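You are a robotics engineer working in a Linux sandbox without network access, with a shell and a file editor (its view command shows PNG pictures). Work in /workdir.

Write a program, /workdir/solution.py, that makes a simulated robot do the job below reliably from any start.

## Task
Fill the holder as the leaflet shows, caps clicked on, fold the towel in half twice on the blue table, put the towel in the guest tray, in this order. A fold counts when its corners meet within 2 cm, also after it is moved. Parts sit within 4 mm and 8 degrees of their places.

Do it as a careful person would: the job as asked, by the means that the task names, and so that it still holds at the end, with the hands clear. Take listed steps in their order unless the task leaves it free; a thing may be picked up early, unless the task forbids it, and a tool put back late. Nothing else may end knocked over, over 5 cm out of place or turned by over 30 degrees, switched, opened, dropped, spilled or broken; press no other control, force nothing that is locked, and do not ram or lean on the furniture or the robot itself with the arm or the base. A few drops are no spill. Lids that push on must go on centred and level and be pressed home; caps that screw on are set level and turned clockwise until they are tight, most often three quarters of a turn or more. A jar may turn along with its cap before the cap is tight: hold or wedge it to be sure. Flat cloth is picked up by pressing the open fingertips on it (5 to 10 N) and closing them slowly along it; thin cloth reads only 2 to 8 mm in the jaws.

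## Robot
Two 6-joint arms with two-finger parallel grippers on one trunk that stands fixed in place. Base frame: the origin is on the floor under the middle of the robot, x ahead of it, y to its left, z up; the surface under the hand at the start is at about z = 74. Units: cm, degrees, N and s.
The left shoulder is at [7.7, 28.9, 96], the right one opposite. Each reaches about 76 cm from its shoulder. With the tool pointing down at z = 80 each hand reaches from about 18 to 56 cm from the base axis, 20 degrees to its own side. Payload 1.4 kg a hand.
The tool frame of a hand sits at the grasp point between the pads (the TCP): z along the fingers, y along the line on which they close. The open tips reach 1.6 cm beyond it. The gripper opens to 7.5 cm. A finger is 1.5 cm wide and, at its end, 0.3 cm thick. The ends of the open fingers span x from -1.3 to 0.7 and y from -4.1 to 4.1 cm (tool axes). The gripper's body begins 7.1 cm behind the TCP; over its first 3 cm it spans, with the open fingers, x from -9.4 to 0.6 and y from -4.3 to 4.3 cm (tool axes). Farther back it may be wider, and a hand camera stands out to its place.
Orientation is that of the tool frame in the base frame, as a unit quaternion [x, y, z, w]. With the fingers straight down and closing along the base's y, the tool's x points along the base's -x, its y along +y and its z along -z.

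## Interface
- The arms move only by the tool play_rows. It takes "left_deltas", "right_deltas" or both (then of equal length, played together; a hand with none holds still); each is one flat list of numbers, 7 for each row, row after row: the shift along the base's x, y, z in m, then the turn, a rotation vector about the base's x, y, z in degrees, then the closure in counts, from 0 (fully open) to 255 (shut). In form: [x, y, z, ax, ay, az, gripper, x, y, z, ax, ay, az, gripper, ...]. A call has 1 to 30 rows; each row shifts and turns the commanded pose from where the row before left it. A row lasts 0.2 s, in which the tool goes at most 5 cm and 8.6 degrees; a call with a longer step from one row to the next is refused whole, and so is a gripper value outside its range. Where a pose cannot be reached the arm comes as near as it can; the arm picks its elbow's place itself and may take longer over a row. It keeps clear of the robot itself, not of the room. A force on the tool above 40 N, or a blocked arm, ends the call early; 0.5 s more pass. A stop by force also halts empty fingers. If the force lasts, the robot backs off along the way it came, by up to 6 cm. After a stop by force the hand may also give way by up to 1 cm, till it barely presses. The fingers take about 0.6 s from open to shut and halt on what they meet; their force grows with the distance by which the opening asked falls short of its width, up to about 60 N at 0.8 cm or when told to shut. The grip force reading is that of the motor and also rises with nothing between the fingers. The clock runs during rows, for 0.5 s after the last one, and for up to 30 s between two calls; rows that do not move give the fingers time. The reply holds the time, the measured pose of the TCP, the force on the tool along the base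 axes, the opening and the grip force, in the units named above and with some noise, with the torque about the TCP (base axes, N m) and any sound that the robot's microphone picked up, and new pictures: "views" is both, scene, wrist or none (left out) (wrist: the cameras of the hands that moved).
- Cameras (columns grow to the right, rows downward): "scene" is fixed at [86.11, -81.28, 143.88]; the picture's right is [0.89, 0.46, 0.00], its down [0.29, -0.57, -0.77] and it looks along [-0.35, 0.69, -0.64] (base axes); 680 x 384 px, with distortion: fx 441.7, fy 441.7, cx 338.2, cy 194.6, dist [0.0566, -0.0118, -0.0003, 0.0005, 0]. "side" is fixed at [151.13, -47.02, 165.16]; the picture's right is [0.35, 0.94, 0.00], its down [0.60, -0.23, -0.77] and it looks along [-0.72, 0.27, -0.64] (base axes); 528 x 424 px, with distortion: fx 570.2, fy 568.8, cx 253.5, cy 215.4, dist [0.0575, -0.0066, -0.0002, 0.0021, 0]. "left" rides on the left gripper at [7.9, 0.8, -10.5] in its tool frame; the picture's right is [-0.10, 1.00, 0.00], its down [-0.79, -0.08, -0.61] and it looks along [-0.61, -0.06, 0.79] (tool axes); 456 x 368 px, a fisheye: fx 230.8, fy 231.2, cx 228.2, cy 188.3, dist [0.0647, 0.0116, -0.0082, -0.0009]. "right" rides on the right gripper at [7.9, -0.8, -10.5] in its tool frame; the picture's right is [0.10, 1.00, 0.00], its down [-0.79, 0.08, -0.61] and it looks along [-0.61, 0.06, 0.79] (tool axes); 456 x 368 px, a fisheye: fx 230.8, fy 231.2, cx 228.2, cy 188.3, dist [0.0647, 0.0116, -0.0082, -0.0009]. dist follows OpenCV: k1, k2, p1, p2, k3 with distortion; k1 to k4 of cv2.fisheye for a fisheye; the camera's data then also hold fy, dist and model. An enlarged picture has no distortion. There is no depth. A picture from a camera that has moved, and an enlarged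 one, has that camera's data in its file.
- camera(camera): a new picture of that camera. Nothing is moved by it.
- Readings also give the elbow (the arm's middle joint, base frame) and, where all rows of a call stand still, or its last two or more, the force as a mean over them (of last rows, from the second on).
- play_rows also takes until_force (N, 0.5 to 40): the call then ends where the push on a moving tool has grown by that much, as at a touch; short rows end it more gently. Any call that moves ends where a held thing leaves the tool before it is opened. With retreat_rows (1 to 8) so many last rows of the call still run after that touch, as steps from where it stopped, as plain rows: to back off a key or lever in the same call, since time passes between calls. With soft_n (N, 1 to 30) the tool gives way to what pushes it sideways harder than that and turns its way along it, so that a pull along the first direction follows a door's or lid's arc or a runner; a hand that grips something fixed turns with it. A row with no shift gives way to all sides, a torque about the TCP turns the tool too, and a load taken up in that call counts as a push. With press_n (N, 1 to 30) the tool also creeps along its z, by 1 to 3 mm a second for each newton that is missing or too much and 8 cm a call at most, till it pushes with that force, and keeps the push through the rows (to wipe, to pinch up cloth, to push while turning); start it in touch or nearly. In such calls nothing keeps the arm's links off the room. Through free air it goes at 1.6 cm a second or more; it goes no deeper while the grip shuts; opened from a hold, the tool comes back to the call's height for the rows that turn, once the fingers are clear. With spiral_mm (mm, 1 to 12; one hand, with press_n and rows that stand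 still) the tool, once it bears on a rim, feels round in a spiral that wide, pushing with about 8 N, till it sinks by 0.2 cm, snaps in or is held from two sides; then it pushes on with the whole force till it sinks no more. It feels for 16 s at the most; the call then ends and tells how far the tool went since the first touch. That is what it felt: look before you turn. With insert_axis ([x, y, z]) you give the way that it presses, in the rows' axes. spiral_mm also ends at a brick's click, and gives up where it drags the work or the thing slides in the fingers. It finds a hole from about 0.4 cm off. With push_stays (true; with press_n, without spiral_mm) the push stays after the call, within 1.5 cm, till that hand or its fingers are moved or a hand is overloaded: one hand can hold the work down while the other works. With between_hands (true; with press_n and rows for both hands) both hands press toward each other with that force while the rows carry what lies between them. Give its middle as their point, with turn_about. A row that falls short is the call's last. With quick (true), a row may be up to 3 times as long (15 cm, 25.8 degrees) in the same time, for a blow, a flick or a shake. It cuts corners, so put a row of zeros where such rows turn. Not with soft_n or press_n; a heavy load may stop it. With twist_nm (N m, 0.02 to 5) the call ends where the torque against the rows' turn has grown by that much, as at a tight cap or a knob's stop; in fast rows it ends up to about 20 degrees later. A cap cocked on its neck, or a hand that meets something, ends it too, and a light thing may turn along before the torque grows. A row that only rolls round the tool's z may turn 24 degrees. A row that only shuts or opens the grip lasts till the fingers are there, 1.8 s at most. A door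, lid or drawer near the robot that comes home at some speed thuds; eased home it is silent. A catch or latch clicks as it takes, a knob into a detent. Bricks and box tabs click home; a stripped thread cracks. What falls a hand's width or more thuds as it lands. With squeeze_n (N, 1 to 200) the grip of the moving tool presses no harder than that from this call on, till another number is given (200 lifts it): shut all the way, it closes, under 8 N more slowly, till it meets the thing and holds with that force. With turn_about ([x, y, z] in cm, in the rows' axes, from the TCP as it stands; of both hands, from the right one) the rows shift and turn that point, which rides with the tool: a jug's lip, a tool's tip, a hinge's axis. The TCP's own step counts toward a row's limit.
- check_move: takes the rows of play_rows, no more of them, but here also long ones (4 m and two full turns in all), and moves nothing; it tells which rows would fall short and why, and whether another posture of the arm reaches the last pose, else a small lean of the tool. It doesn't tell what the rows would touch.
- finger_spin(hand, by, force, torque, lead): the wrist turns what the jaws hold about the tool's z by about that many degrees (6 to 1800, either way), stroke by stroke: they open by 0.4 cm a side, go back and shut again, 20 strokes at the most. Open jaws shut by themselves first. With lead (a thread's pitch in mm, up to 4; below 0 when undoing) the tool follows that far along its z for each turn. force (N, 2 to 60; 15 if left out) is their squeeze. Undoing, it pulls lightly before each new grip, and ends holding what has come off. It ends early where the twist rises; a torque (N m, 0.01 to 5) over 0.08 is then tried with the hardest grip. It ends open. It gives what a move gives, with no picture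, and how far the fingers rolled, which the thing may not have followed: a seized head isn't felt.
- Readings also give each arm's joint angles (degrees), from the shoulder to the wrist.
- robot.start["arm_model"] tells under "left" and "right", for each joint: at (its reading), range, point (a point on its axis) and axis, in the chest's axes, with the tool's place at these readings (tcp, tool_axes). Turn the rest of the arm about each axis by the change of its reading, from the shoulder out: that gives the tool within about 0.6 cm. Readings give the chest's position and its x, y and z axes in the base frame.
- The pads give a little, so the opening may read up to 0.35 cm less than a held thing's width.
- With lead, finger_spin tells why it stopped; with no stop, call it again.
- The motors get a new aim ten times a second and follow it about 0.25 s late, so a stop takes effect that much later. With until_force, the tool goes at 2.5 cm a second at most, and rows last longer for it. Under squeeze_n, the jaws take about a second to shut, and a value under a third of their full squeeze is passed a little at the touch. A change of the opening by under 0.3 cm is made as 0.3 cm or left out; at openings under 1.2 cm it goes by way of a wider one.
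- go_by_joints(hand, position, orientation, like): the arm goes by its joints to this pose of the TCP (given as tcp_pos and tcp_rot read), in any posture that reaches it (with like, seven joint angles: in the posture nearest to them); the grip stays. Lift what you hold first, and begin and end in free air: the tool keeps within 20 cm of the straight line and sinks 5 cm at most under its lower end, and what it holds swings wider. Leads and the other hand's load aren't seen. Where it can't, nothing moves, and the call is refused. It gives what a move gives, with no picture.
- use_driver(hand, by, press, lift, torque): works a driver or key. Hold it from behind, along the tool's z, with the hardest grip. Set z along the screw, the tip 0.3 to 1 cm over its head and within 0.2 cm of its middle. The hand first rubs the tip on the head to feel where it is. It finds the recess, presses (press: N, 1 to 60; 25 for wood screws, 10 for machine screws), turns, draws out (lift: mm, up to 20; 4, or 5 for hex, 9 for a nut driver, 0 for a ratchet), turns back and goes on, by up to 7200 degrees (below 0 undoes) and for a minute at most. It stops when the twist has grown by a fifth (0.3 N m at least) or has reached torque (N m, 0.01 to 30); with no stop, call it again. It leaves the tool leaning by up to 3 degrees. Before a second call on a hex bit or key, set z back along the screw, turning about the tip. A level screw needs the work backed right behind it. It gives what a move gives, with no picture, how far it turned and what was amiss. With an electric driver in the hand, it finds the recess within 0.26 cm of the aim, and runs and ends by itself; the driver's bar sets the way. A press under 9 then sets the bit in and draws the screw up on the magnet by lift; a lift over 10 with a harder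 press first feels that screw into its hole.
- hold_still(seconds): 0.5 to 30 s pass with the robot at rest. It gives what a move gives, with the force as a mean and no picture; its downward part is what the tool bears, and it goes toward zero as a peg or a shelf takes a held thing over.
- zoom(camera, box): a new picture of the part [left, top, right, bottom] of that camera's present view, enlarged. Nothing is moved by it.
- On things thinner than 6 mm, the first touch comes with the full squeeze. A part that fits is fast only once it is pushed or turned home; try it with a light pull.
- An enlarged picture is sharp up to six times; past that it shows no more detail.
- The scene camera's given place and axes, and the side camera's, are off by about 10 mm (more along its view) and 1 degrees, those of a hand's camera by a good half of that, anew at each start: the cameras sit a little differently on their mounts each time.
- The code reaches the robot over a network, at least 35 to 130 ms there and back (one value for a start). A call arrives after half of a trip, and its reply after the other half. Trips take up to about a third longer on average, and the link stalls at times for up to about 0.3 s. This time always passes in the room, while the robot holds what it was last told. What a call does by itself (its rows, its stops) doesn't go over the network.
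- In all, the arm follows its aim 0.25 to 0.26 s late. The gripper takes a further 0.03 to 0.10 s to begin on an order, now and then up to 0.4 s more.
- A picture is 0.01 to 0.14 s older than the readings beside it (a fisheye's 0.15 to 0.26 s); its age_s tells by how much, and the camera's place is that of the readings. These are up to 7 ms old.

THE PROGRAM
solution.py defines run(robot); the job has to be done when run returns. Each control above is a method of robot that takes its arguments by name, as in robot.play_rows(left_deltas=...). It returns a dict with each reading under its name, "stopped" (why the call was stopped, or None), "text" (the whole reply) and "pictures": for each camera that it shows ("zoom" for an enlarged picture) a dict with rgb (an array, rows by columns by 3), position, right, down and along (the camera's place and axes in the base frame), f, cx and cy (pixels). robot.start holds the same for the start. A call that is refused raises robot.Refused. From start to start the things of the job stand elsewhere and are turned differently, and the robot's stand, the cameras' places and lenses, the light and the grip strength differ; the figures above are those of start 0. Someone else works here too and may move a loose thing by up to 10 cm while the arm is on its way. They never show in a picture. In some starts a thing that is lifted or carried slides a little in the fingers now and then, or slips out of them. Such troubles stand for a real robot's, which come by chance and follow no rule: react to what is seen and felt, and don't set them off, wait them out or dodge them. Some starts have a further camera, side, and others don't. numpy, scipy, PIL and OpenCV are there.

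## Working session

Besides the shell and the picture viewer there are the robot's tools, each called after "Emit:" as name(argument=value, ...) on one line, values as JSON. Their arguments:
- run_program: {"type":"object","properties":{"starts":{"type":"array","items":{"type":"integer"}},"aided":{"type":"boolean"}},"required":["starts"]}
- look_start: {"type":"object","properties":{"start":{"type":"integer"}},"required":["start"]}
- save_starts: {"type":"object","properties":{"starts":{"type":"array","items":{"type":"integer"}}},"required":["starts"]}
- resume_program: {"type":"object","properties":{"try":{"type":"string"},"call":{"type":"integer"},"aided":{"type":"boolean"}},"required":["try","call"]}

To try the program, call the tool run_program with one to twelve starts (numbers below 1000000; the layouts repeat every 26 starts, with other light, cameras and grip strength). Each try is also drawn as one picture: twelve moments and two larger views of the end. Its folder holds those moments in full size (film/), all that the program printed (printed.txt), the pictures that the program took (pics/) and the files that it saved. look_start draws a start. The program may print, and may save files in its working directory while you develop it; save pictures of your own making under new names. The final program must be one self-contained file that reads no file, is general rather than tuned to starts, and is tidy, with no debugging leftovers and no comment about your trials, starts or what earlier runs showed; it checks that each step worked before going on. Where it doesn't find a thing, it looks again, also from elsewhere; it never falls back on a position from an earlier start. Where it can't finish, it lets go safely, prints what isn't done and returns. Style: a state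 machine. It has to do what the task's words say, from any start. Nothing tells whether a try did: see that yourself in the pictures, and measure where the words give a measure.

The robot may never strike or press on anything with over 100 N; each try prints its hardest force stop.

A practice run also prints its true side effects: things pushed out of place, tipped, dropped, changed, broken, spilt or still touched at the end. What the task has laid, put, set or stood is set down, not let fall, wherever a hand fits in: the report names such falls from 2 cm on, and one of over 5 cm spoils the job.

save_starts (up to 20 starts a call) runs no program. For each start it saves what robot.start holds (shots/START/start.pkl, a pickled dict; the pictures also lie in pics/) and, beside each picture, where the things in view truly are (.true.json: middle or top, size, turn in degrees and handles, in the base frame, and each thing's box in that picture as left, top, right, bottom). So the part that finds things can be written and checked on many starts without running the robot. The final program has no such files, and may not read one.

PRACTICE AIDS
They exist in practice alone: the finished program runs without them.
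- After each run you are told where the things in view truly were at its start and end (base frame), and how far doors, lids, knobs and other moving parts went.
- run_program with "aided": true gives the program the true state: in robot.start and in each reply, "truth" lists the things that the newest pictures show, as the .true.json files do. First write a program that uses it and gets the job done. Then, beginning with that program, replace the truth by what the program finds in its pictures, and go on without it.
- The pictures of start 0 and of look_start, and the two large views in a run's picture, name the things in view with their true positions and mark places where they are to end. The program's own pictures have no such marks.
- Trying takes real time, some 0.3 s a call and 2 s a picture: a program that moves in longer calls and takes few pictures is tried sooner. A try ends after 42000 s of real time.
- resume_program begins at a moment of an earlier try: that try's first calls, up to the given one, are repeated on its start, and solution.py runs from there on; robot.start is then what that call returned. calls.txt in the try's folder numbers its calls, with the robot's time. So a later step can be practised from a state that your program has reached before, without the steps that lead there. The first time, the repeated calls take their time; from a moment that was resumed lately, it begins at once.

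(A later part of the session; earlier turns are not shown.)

```bash
cd /workdir && cat src/g_towel.py; cat dev.py; cat x2.py
```

```text
# ---------------------------------------------------------------------------------------------
# Seeing the towel
# ---------------------------------------------------------------------------------------------

LONG, SHORT = 39.5, 26.0
DIAGONAL = np.hypot(LONG, SHORT)
LAYER = 0.7
CELL = 0.25
# The least score of a corner that lies flat.
FLAT = 0.68
# How far from a corner the long edge is pinched.
INSET = 1.8
BANDS = np.array([0.15, 0.45, 0.9])


def disc(radius):
    return cv2.getStructuringElement(cv2.MORPH_ELLIPSE, (2 * round(radius / CELL) + 1,) * 2)


def corner_plan(side):
    """A square tip of cloth on the bare table, with a white stripe that runs beside its short edge."""
    def band(sign):
        return np.r_[grid(np.arange(1, 7.5), sign * BANDS), grid(-sign * BANDS, [-1, -2, -3, -4, -8.5, -9.5])]

    plan = [(np.array([[0.5, -0.5], [0.5, -1], [1, -0.5]]), {YELLOW: 0.1, TABLE: -0.1}),
            (band(-1), {YELLOW: 0.35, TABLE: -0.35}), (band(1), {YELLOW: -0.35, TABLE: 0.35}),
            (grid([0.9, 1.8, 2.7, 3.6], -np.linspace(4.4, 7.9, 8)), {WHITE: 0.6, OTHER: 0.6, TABLE: -0.3})]
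    return [(points * (1, side), worth) for points, worth in plan]


class Corner:
    """A corner that lies flat. Its x runs along the short edge; side is 1 if the cloth lies right of that."""

    def __init__(self, pose, side, score=0.0):
        self.pose, self.side, self.score = pose, side, score
        self.point, self.heading = place(pose), azimuth(pose[..., :3, 0])

    @classmethod
    def pair(cls, middle, length=LONG):
        """The left and the right end of an edge."""
        return [cls(middle @ shift([0, side * length / 2, 0]), side) for side in (1, -1)]

    def moved(self, along, outward):
        return Corner(self.pose @ shift([along, self.side * outward, 0]), self.side)

    def points_to(self, point):
        """By how many degrees its long edge misses a point."""
        return abs(wrap(azimuth(point - self.point) - self.heading + 90 * self.side))

    def hem(self, facing):
        """Axes for a pinch across the short edge (0), or across the long one by a hand that faces left (1) or right (-1)."""
        return Corner(self.pose @ shift([0, -self.side * INSET, 0]) @ turn(2, 90 * facing), facing) if facing else self

    def frames(self, stroke):
        """Frames for the fingertips from rows of: way along the short edge, way outward, height and lean."""
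        return self.pose[..., None, :, :] @ shift(stroke[:, :3] * (1, self.side, 1)) @ turn(0, -self.side * stroke[:, 3])

    def fitted(self, views, layers=1, reach=2.5, swing=12):
        z, template = TABLE_Z + LAYER * (layers - 0.5), corner_plan(self.side)
        plan, _ = match_plan(views, z, template, self.point, reach, self.heading + np.arange(-swing, swing + 1, 4), 0.3)
        plan, score = match_plan(views, z, template, plan, 0.5, plan[2] + np.arange(-4, 5), 0.1)
        return Corner(flat_pose(*plan), self.side, score)


def edge_between(left, right):
    """The middle of the edge between two corners, with x square to it."""
    return flat_pose(*(left.point + right.point)[:2] / 2, azimuth(left.point - right.point) - 90)


class Tip:
    """A place where the towel's outline juts out: perhaps one of its corners."""

    def __init__(self, footprint, point, fill):
        self.point, self.fill = at_height(point, TABLE_Z), fill
        self.outward = azimuth(point - footprint.points[norm(footprint.points - point) < 5].mean(0))
        guesses = [Corner(flat_pose(*point[:2], self.outward - 135 * side), side) for side in (1, -1)]
        self.corner = max((guess.fitted(footprint.views, 1, 1.5, 20) for guess in guesses), key=lambda corner: corner.score)
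        self.striped = footprint.stripe(self.corner, 6.0)

    @property
    def flat(self):
        return self.corner.score > FLAT and self.striped > 0.6 and self.fill > 0.25

    @property
    def likeness(self):
        """How much it looks like a corner, from 0 to 1."""
        return 1.0 if self.flat else np.clip((0.4 - self.fill) * 4, 0, 0.6) + 0.2 * max(self.striped, 0)


class Footprint:
    """The towel from above, as the part of a plane that all pictures show covered by it."""

    def __init__(self, views, around, z):
        axis = np.arange(-45, 45, CELL)
        self.views, self.cells = views, grid(axis + around[0], axis + around[1], [z]).reshape(len(axis), len(axis), 3)
        labels = np.array([view.label_at(self.cells) for view in views])
        sights, bare = (labels < DARK).sum(0), np.isin(labels, (TABLE, BROWN)).any(0)
        yellow = ((labels == YELLOW).sum(0) > 0.4 * sights) & ~bare
        yellow = cv2.morphologyEx(yellow.astype(np.uint8), cv2.MORPH_OPEN, disc(0.25))
        cloth = cv2.morphologyEx(yellow, cv2.MORPH_CLOSE, disc(2.0)) & ~bare
        count, parts, stats, _ = cv2.connectedComponentsWithStats(cloth)
        self.mask = ndimage.binary_fill_holes(parts == (1 + stats[1:, 4].argmax() if count > 1 else -1))
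        self.white = np.isin(labels, (WHITE, OTHER)).sum(0) > 0.4 * sights
        self.points = self.cells[self.mask]
        self.area = len(self.points) * CELL ** 2
        self.hidden = self.cells[(cv2.dilate(self.mask.astype(np.uint8), disc(1.5)) > 0) & (sights == 0)]

    @property
    def middle(self):
        return at_height(self.points.mean(0), TABLE_Z)

    def tips(self):
        fills = cv2.filter2D(self.mask.astype(np.float32), -1, disc(4) / disc(4).sum())
        outline = max(cv2.findContours(self.mask.astype(np.uint8), cv2.RETR_EXTERNAL, cv2.CHAIN_APPROX_NONE)[0], key=len)
        columns, rows = outline[:, 0].T
        fills = ndimage.gaussian_filter1d(fills[rows, columns], 1.5, mode='wrap')
        jutting = (fills == ndimage.minimum_filter1d(fills, 25, mode='wrap')) & (fills < 0.42)
        return [Tip(self, point, fill) for point, fill in zip(self.cells[rows, columns][jutting], fills[jutting])]

    def box(self, heading):
        """The tightest rectangle round it: the middle of its near side, its depth and its length."""
        frames = turn(2, heading + np.arange(-44, 45, 0.5))
        local = carry(inverse(frames), self.points[::3] * (1, 1, 0))
        low, high = local.min(1), local.max(1)
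        best = (high - low)[:, :2].prod(1).argmin()
        near = frames[best] @ shift([low[best, 0], (low[best, 1] + high[best, 1]) / 2, TABLE_Z])
        return near, *(high - low)[best, :2]

    def still_there(self, view):
        core = self.cells[cv2.erode(self.mask.astype(np.uint8), disc(1.0)) > 0]
        labels = view.label_at(core)
        return np.sum(labels == TABLE) < 0.05 * np.sum(labels < DARK) + 100

    def stripe(self, corner, distance):
        """How plainly a white stripe meets a corner's long edge at about this distance from it."""
        aside = np.arange(-4, 4.1, 0.4)
        lines = carry(corner.pose, grid(np.arange(-0.5, 9, CELL), -corner.side * (distance + aside), [0]))
        index = tuple(np.round((lines - self.cells[0, 0])[:, :2] / CELL).astype(int).clip(0, len(self.cells) - 1).T)
        cloth, white = (layer[index].reshape(-1, len(aside)) for layer in (self.mask, self.white))
        inward = np.cumsum(cloth, 0) * CELL
        whiteness = (cloth & white & (inward > 0.5) & (inward <= 4.5)).sum(0) * CELL / 4
        return whiteness[abs(aside) < 1.7].max() - np.median(whiteness)

    def promise(self, *tips):
        """How well the towel is likely to hang from two tips: best from the ends of a long edge that lies on top."""
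        span = norm(tips[0].point - tips[1].point)
        value = (min(span, 44) - 38) / 10 + (tips[0].likeness + tips[1].likeness) / 2
        for tip, other in (tips, tips[::-1]):
            if tip.flat and tip.corner.points_to(other.point) < 18 and span < LONG + 1.5:
                side = tip.corner.side
                edge = Corner(flat_pose(*tip.point[:2], azimuth(other.point - tip.point) + 90 * side), side)
                return value + (1.5 * other.likeness if self.stripe(edge, LONG / 2 - 0.5) > 0.6 else -0.6)
        return value


def survey_towel(arms, around, layers):
    """Looks down on the towel from two places, and again wherever its outline is hidden."""
    aside = arms[0].scene.table[:3, 0] * (9 if layers < 4 else 3)
    in_tray = arms[0].scene.within_tray(around) > 3
    views, targets = fixed_views(arms[0].link, arms[0].scene) if in_tray else [], [around - aside, around + aside]
    for _ in range(3):
        for target in targets:
            views += look_with_either(arms, target, 0.0, 2.0)
        footprint = Footprint(views or fixed_views(arms[0].link, arms[0].scene), around, around[2] + LAYER * layers / 2)
        if footprint.area < 100:
            around, views = spot_towel(arms), []
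            targets = [around - aside, around + aside]
        elif len(footprint.hidden) * CELL ** 2 > 3:
            targets = footprint.hidden[np.argsort(footprint.hidden @ aside)[[0, -1]]]
        else:
            break
    if footprint.area < 100:
        raise Trouble('the towel is not to be seen')
    return footprint


def fixed_views(link, scene):
    return [scene.view(camera, link.call('camera', camera=camera)['pictures'][camera])
            for camera in ('side', 'scene') if camera in scene.blues]


def look_at_tray(arms):
    scene = arms[0].scene
    views = look_with_either(arms, place(scene.tray), 0.0, 2.0) + fixed_views(arms[0].link, scene)
    if not scene.find_tray(views, place(scene.tray), 14):
        raise Trouble('the tray is not to be seen')


def spot_towel(arms):
    """Where the fixed cameras show the towel."""
    link, scene = arms[0].link, arms[0].scene
    footprint = Footprint(fixed_views(link, scene), carry(scene.holder, [0, -15, 0]), TABLE_Z + 1)
    if footprint.area < 20:
        raise Trouble('the towel is not to be seen')
    return footprint.middle


# ---- development instrumentation only ----
import pickle as _pk, time as _tm, sys as _sys, os as _os, traceback as _tb, types as _ty, glob as _gl
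np.set_printoptions(precision=2,suppress=True,linewidth=200,legacy='1.25')
_LOG=open('log.txt','w'); _T0=_tm.time(); _TR={'all':[],'n0':0}; _CALLS=[]
def L(*a):
    print(*a,file=_LOG); _LOG.flush()
def ncall(): return _TR['n0']+len(_CALLS)
_call=Link.call
def _logged(self,control,**k):
    r=_call(self,control,**k); _CALLS.append((control,k,{a:({c:{x:y for x,y in d.items() if x!='rgb'} for c,d in b.items()} if a=='pictures' else b) for a,b in r.items()}))
    if r.get('truth'): _TR['all']=r['truth']
    n=ncall(); fn=[f.name for f in _tb.extract_stack()[-9:-1] if f.name not in('play','run','_logged','_logged2','<module>','g','<genexpr>','<listcomp>','work','w_')][-3:]
    if control=='play_rows':
        o={a:b for a,b in k.items() if 'deltas' not in a}; hs=[h for h in HANDS if h+'_deltas' in k]
        extra=[l[:90] for l in r['text'].split('\n') if any(w in l for w in('heard','short'))]
        L(n,'t%.0f'%r['time_s'],'>'.join(fn),len(k[hs[0]+'_deltas'])//7,o or '',*['%s %s F%s gap %s/%s'%(h[0],np.array(r[h+'_tcp_pos']),np.array(r[h+'_wrist_force']),r[h+'_finger_gap'],r[h+'_finger_force']) for h in hs],(r['stopped'] or '')[:75],*extra)
    else: L(n,control,*k.values(),'>'.join(fn))
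    for c,p in (r.get('pictures') or {}).items():
        if p.get('rgb') is not None:
            _os.makedirs('my',exist_ok=True); cv2.imwrite('my/%03d_%s.png'%(n,c),p['rgb'][...,::-1])
    return r
Link.call=_logged
def truth(name): return [t for t in _TR['all'] if name in t['name']]
def near(p,d=3.5): return [(t['name'][-12:],t['centre'],t['tilt']) for t in _TR['all'] if 'centre' in t and norm(np.array(t['centre'])-p)<d and 'tilt' in t]
def after(owner,name,note):
    f=getattr(owner,name) if owner else globals()[name]
    def w_(*a,**k):
        r=f(*a,**k); L('     ',name,*note(r,*a)); return r
    if owner: setattr(owner,name,w_)
    else: globals()[name]=w_
after(Arm,'approach',lambda r,arm,goal,*a:(difference(goal,arm.pose),))
after(None,'check_load',lambda q,arm:(place(arm.grasp),'foot',place(arm.pose@arm.grasp),near(place(arm.pose))))
def _snap(job,state):
    _sys.modules[__name__]=m=_ty.ModuleType(__name__); m.__dict__.update(globals())
    rb,job.link.robot=job.link.robot,None; pics=job.link.readings.pop('pictures',None)
    _os.makedirs('snap',exist_ok=True)
    for h,l in job.scene.calibration.lights.items():
        if len(l)>=12: l[:]=[None]*12
    try: _pk.dump((job,state,ncall()),open('snap/%03d.pkl'%ncall(),'wb'))
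    except Exception as e: L('snap failed',repr(e))
    job.link.robot=rb
    if pics is not None: job.link.readings['pictures']=pics
class _Un(_pk.Unpickler):
    def find_class(self,m,n): return globals()[n] if n in globals() and 'numpy' not in m and m!='builtins' else super().find_class(m,n)
def resumed(robot):
    p=[l for l in open('/workdir/resume.txt').read().split() if l.split('/')[0].split('_')[1]==_os.getcwd().split('/')[-1].split('_')[1]][-1]
    p,_,at=p.partition(':'); job,state,n=_Un(open('/workdir/runs/'+p,'rb')).load(); _TR['n0']=int(at or n)
    job.link.robot=robot; job.link.readings.update(robot.start); _TR['all']=robot.start.get('truth') or []
    fresh=Job(robot); job.troubles=0
    for old,new in ((job,fresh),(job.scene,fresh.scene),(job.left,fresh.left),(job.right,fresh.right)):
        for k,v in vars(new).items(): old.__dict__.setdefault(k,v)
    for a in job.arms if at else (): a.command,a.closure,a.lag,a.drift=a.read_pose,255*(1-min(a.gap,7.5)/7.5),np.zeros(6),np.eye(4)
    return job,state
def _note(job,name,r):
    w=getattr(job,'way',None)
    if name.startswith('choose') and r=='pick': L('   way',NAMES[w.thing.kind],w.arm.hand,'slant',w.slant,w.pick,w.put,'cost %.1f'%w.cost,'final',w.final,'at',job.scene.foot(w.thing),'to',w.target)
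    if name in('survey','search'): L('   things',[(t.kind,job.scene.foot(t)[:2].round(1).tolist(),round(t.support,1)) for t in job.scene.things])
def _wrap(name):
    f=getattr(Job,name)
    def g(self):
        if _tm.time()-_T0>_CAP and name in('spread_out','search'): raise RuntimeError('time cap')
        L('==',name,'call',ncall(),'real %.0f'%(_tm.time()-_T0)); _snap(self,name)
        try: r=f(self)
        except Trouble as e: L('   TROUBLE',e); raise
        _note(self,name,r); return r
    setattr(Job,name,g)
for _n in getattr(Job,'STATES',('survey','choose_bottle','choose_cap','pick','put')): _wrap(_n)
def main(robot):
    job,state=resumed(robot) if robot.start.get('time_s',1)>0 else (Job(robot),'survey')
    job.work(state)
def run(robot):
    _pk.dump(dict(robot.start),open('start.pkl','wb'))
    try: main(robot)
    except Exception: L(_tb.format_exc()); print(_tb.format_exc().splitlines()[-1])
    finally: _pk.dump(_CALLS,open('calls.pkl','wb'))
for _k,_v in dict(votes=0,checks=0).items(): setattr(Thing,_k,_v)
# towel logging
def TC(): return np.array(_TR.get('towel',{'own_corners':np.zeros((4,3))})['own_corners'])
_logged0=Link.call
def _logged2(self,control,**k):
    r=_logged0(self,control,**k)
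    if truth('towel'): _TR['towel']=truth('towel')[0]
    return r
Link.call=_logged2
def tell(tag):
    c=TC(); D=lambda i,j:round(norm((c[i]-c[j])[:2]),1); L('  ##',tag,c.tolist(),'open',_TR.get('towel',{}).get('lies_open'),'d03,12',D(0,3),D(1,2),'01,23',D(0,1),D(2,3),'02,13',D(0,2),D(1,3))
def which(p):
    d=norm((TC()-p)[:,:2]); return 'c%d:%.1f'%(d.argmin(),d.min())
def local(corner,d=5): 
    c=carry(inverse(corner.pose),TC())*(1,corner.side,1); return {i:x.round(1).tolist() for i,x in enumerate(c) if norm(x[:2])<d}
def draw_towel(job):
    f=job.towel; c=f.middle; k=.16; ax=np.arange(-28,28,k); P=grid(ax+c[0],ax+c[1],[f.cells[0,0,2]]).reshape(len(ax),len(ax),3)[::-1,::-1]
    W=np.array([(v.label_at(P)<DARK)*norm(P-v.eye)**-12*1e20+1e-9 for v in f.views]); I=np.array([v.sample(v.image,v.project(P)) for v in f.views])
    im=((I*W[...,None]).sum(0)/W.sum(0)[...,None]).astype(np.uint8).copy(); px=lambda p:(int((28-p[1]+c[1])/k),int((28-p[0]+c[0])/k))
    for p in f.cells[f.mask&~ndimage.binary_erosion(f.mask)][::2]: cv2.circle(im,px(p),0,(0,255,0))
    for j,p in enumerate(TC()): cv2.circle(im,px(p),3,(255,0,0),-1); cv2.putText(im,str(j),px(p+[.6,-.6,0]),0,.5,(255,0,0),1)
    for t in job.tips if not job.folds else (): cv2.line(im,px(t.corner.point),px(carry(t.corner.pose,[0,-4*t.corner.side,0])),(0,255,255),2) if t.flat else cv2.line(im,px(t.point),px(t.point+4*t.likeness*level(t.outward)),(255,255,255),2)
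    cv2.putText(im,'%s:%d %s'%(_os.getcwd().split('start')[-1],ncall(),job.unfoldings[-1:]),(3,340),0,.55,(255,255,0),2); cv2.imwrite('t%03d.png'%ncall(),im[...,::-1])
_note0=_note
def _note(job,name,r):
    _note0(job,name,r)
    if name=='view_towel':
        f=job.towel; tell('view area %.0f views %d -> %s'%(f.area,len(f.views),r)); draw_towel(job)
        if job.open_side is not None and (job.folds or job.refolds>_TR.get('rf',0)): _TR['rf']=job.refolds; L('  ## box',np.round(f.box(job.open_side)[1:],1),'tray',round(job.scene.within_tray(f.points).min(),1))
        if not job.folds: L('  ## tips',[(which(t.point),round(t.corner.score,2),round(float(t.fill),2),round(t.striped,1)) for t in job.tips])
after(None,'stretch',lambda r,arms:('##',round(r,1),'z',TC()[:,2]))
def keep(name,c,v): _sys.modules[__name__].__dict__.update(globals()); _pk.dump((name,c,v,TC()),open('snap/look%03d.pkl'%ncall(),'wb'))
_look=Arm.look
def _look2(self): _TR['view']=v=_look(self); return v
Arm.look=_look2
after(None,'sight_corner',lambda r,arm,c,n,*a:('##',arm.hand,'score %.2f'%r.score,'moved',difference(c.pose,r.pose)[[0,1,5]].round(1),local(r),keep('sight%d'%n,r,_TR['view']) or ''))
_take_hold=take_hold
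def take_hold(*P):
    n=ncall(); _take_hold(*P)
    for p in P:
        arm,h=p.arm,p.corner.hem(p.facing)
        L('      nip_hem ## op',p.grip.opening,arm.hand,'calls',ncall()-n,'gap',arm.gap,arm.reading('finger_force'),'stray',p.stray[:2].round(1),'nip',(carry(inverse(h.pose),nip_of(arm))*(1,h.side,1)).round(1),'tilt',round(np.degrees(np.arcsin(arm.pose[:3,2]@h.pose[:3,0]))),'side',h.side,local(h,8))
after(None,'release',lambda r,arms,*a:(tell('released') or '',))
_fitted=Corner.fitted
def _fit2(self,views,layers=1,reach=2.5,swing=12):
    r=_fitted(self,views,layers,reach,swing)
    if 'fold_lengthwise' in [f.name for f in _tb.extract_stack()[-3:]]: L('      lower ## score %.2f'%r.score,'moved',difference(self.pose,r.pose)[[0,1,5]].round(1),local(r))
    return r
Corner.fitted=_fit2
_sweep=sweep
def stage(): return next((f.name for f in _tb.extract_stack()[::-1] if f.name in('fold_lengthwise','fold_across','stow','cycle')),None)
def film(arm,c,half):
    for cam in [x for x in ('side','scene') if x in arm.scene.blues and _os.path.exists('/workdir/FILM')][:1]:
        v=_TR[cam]=_TR.get(cam) or View(arm.link.call('camera',camera=cam)['pictures'][cam])
        px=v.project(c); s=half*v.scale(c); box=np.clip(np.r_[px-s,px+s],0,np.r_[v.size,v.size])
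        if min(box[2:]-box[:2])>20: cv2.imwrite('o%04d_%s_%s.png'%(ncall(),stage()[-4:],cam[:2]),arm.link.call('zoom',camera=cam,box=[int(b) for b in box])['pictures']['zoom']['rgb'][...,::-1])
def sweep(paths,speed=3.0,held=True):
    arm=next(iter(paths)); st=stage()
    if st and nip_of(arm)[2]<TABLE_Z+3 and held: film(arm,nip_of(arm),11)
    _sweep(paths,speed,held)
    if st:
        c=np.mean([nip_of(a) for a in paths],0); h=c[2]-TABLE_Z; film(arm,c-h/2*UP,26 if len(paths)>1 else 11+h/3)
def _slim(v): return {k:(x.astype(np.uint8) if k=='image' else x) for k,x in vars(v).items()}
View.__getstate__=_slim
# fold diagnostics
_release=release
def release(arms,opening=3.0,ways_out=None):
    fr=_sys._getframe(1); name,V=fr.f_code.co_name,fr.f_locals
    refs={'fold_lengthwise':lambda:V['seen'],'fold_across':lambda:[V['end']]}.get(name,lambda:[])()
    for arm,c in zip(arms,refs): L('      laid ##',arm.hand,'nip',(carry(inverse(c.pose),nip_of(arm))*(1,c.side,1)).round(1),'lean',round(np.degrees(np.arcsin(-c.side*arm.pose[:3,2]@c.pose[:3,1]))),local(c))
    _release(arms,opening,ways_out)
    for arm,c in zip(arms,refs):
        v=arm.look(); L('      after ##',local(c)); keep(name,c,v)
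_START=int(_os.getcwd().split('start')[-1]) if 'start' in _os.getcwd() else 0
_CAP=2700
_rng=np.random.default_rng(_START)
def oblique(arm,corner,name,layers):
    for row in ([3.5,-1,10,10,EASY],[1,7,8,15,EASY]):
        c=Course.along(arm,7,(corner,np.array([row],float)))
        if np.isfinite(c.cost):
            arm.rise(); arm.travel(c.poses()[0],7.5); v=arm.look(); corner=corner.fitted([v],layers,3) if row[1]<0 else corner; keep(name,corner,v)
    L('  ## STACK',name,'score %.2f'%corner.score,local(corner,40)); return corner
def variant():
    global STACK_GRIP,LIFT_STACK,LAY_STACK
    v=dict(along=_rng.choice([3.5,5.5]),h=_rng.choice([1.3,2.8]),sq=_rng.choice([12,200]),lean=_rng.choice([26,36]))
    STACK_GRIP=EdgeGrip(4,v['along'],7.0,v['lean'],7.0,squeeze=int(v['sq'])); STACK_GRIP.leans[1]=28
    LIFT_STACK,LAY_STACK=carry_strokes(STACK_GRIP); LAY_STACK[-1,2]=v['h']; L('  ## VARIANT',{k:float(x) for k,x in v.items()})
def cycle(job,corner,home):
    variant()
    c=cheapest(Course.along(arm,7,(corner,LIFT_STACK),(home,LAY_STACK),leans=corner.side*LEANS) for arm in job.arms); arm,P=c.arm,c.poses(); n=len(LIFT_STACK)
    arm.other.park(); take_hold(Pinch(arm,STACK_GRIP,corner,P)); sweep({arm:P[2:n+1]}); arm.look(); L('  ## hang gap',arm.gap,arm.reading('finger_force'),(TC()-nip_of(arm))[:,2].round(1))
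    sweep({arm:P[n+1:]},2); L('  ## laid',local(home,30)); release([arm],4.0)
    return arm,oblique(arm,home,'cycle',4)
def pat(arm,corner):
    deep=sorted(y for _,y,_ in local(corner,40).values())[1]-0.1
    rows=stroke(1.5,[2,2,deep,2,2],[5,.15,.15,.15,5],0,8); c=Course.along(arm,1,(corner,rows)); P=c.poses()
    arm.line(raised(P[0],3),opening=0.0); arm.line(P[0]); arm.approach(raised(P[1],1)); arm.line(P[1],.7); arm.line(P[2],.5); L('  ## patting',round(deep,1),'nip',(carry(inverse(corner.pose),nip_of(arm))*(1,corner.side,1)).round(1),local(corner,40))
    arm.line(P[3],1); arm.rise(); L('  ## patted',local(corner,40)); return oblique(arm,corner,'pat',4)
_stow=Job.stow
def stow(job):
    global STACK_GRIP,LIFT_STACK,LAY_STACK
    home=corner=job.ends[1]; L('== cycles call',ncall(),'real %.0f'%(_tm.time()-_T0)); _snap(job,'stow')
    spread=lambda:norm((TC()[:,None]-TC())[...,:2]).max()
    try:
        arm=cheapest(Course.along(arm,7,(corner,LIFT_STACK)) for arm in job.arms).arm; arm.other.park(); corner=oblique(arm,corner,'folded',4)
        for k in range(4):
            if spread()>4.5 or _tm.time()-_T0>_CAP+500: break
            arm,corner=cycle(job,corner,home); job.ends[1]=corner
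        if spread()<4.5: job.ends[1]=pat(arm,corner)
    except Trouble as e:
        L('   TROUBLE in cycles',e)
        if any(map(holds_cloth,job.arms)): raise
    if spread()>4.5: return undo(job)
    variant(); return _stow(job)
Job.stow=stow
def undo(job):
    global STRIP_GRIP,SHEET_GRIP
    if _tm.time()-_T0>_CAP+300: job.withdraw(); return None
    L('== undo call',ncall(),'real %.0f'%(_tm.time()-_T0)); old=STRIP_GRIP,SHEET_GRIP; mode=int(_rng.integers(2)); f=job.look_at_towel(); up=.5*(job.scene.within_tray(f.middle)>0)
    STRIP_GRIP=SHEET_GRIP=EdgeGrip(1,2.0,4.0,12,1.0,0.5,1.4+up) if mode else EdgeGrip(0,2.0,3.0,0,2.0,-1.5,1.2+up); L('  ## UNDO mode',mode)
    job.tips=[min(f.tips(),key=lambda t:norm(t.point-job.ends[1].point))]; job.folds=job.tries=0; job.unfoldings=[]
    try: return job.shake_out()
    finally: STRIP_GRIP,SHEET_GRIP=old
_finish=Job.finish
def finish(job):
    corner=job.ends[1]; arm=min(job.arms,key=lambda a:norm(place(a.pose)-corner.point)); oblique(arm,corner,'tray',4.7)
    return undo(job)
Job.finish=finish
```

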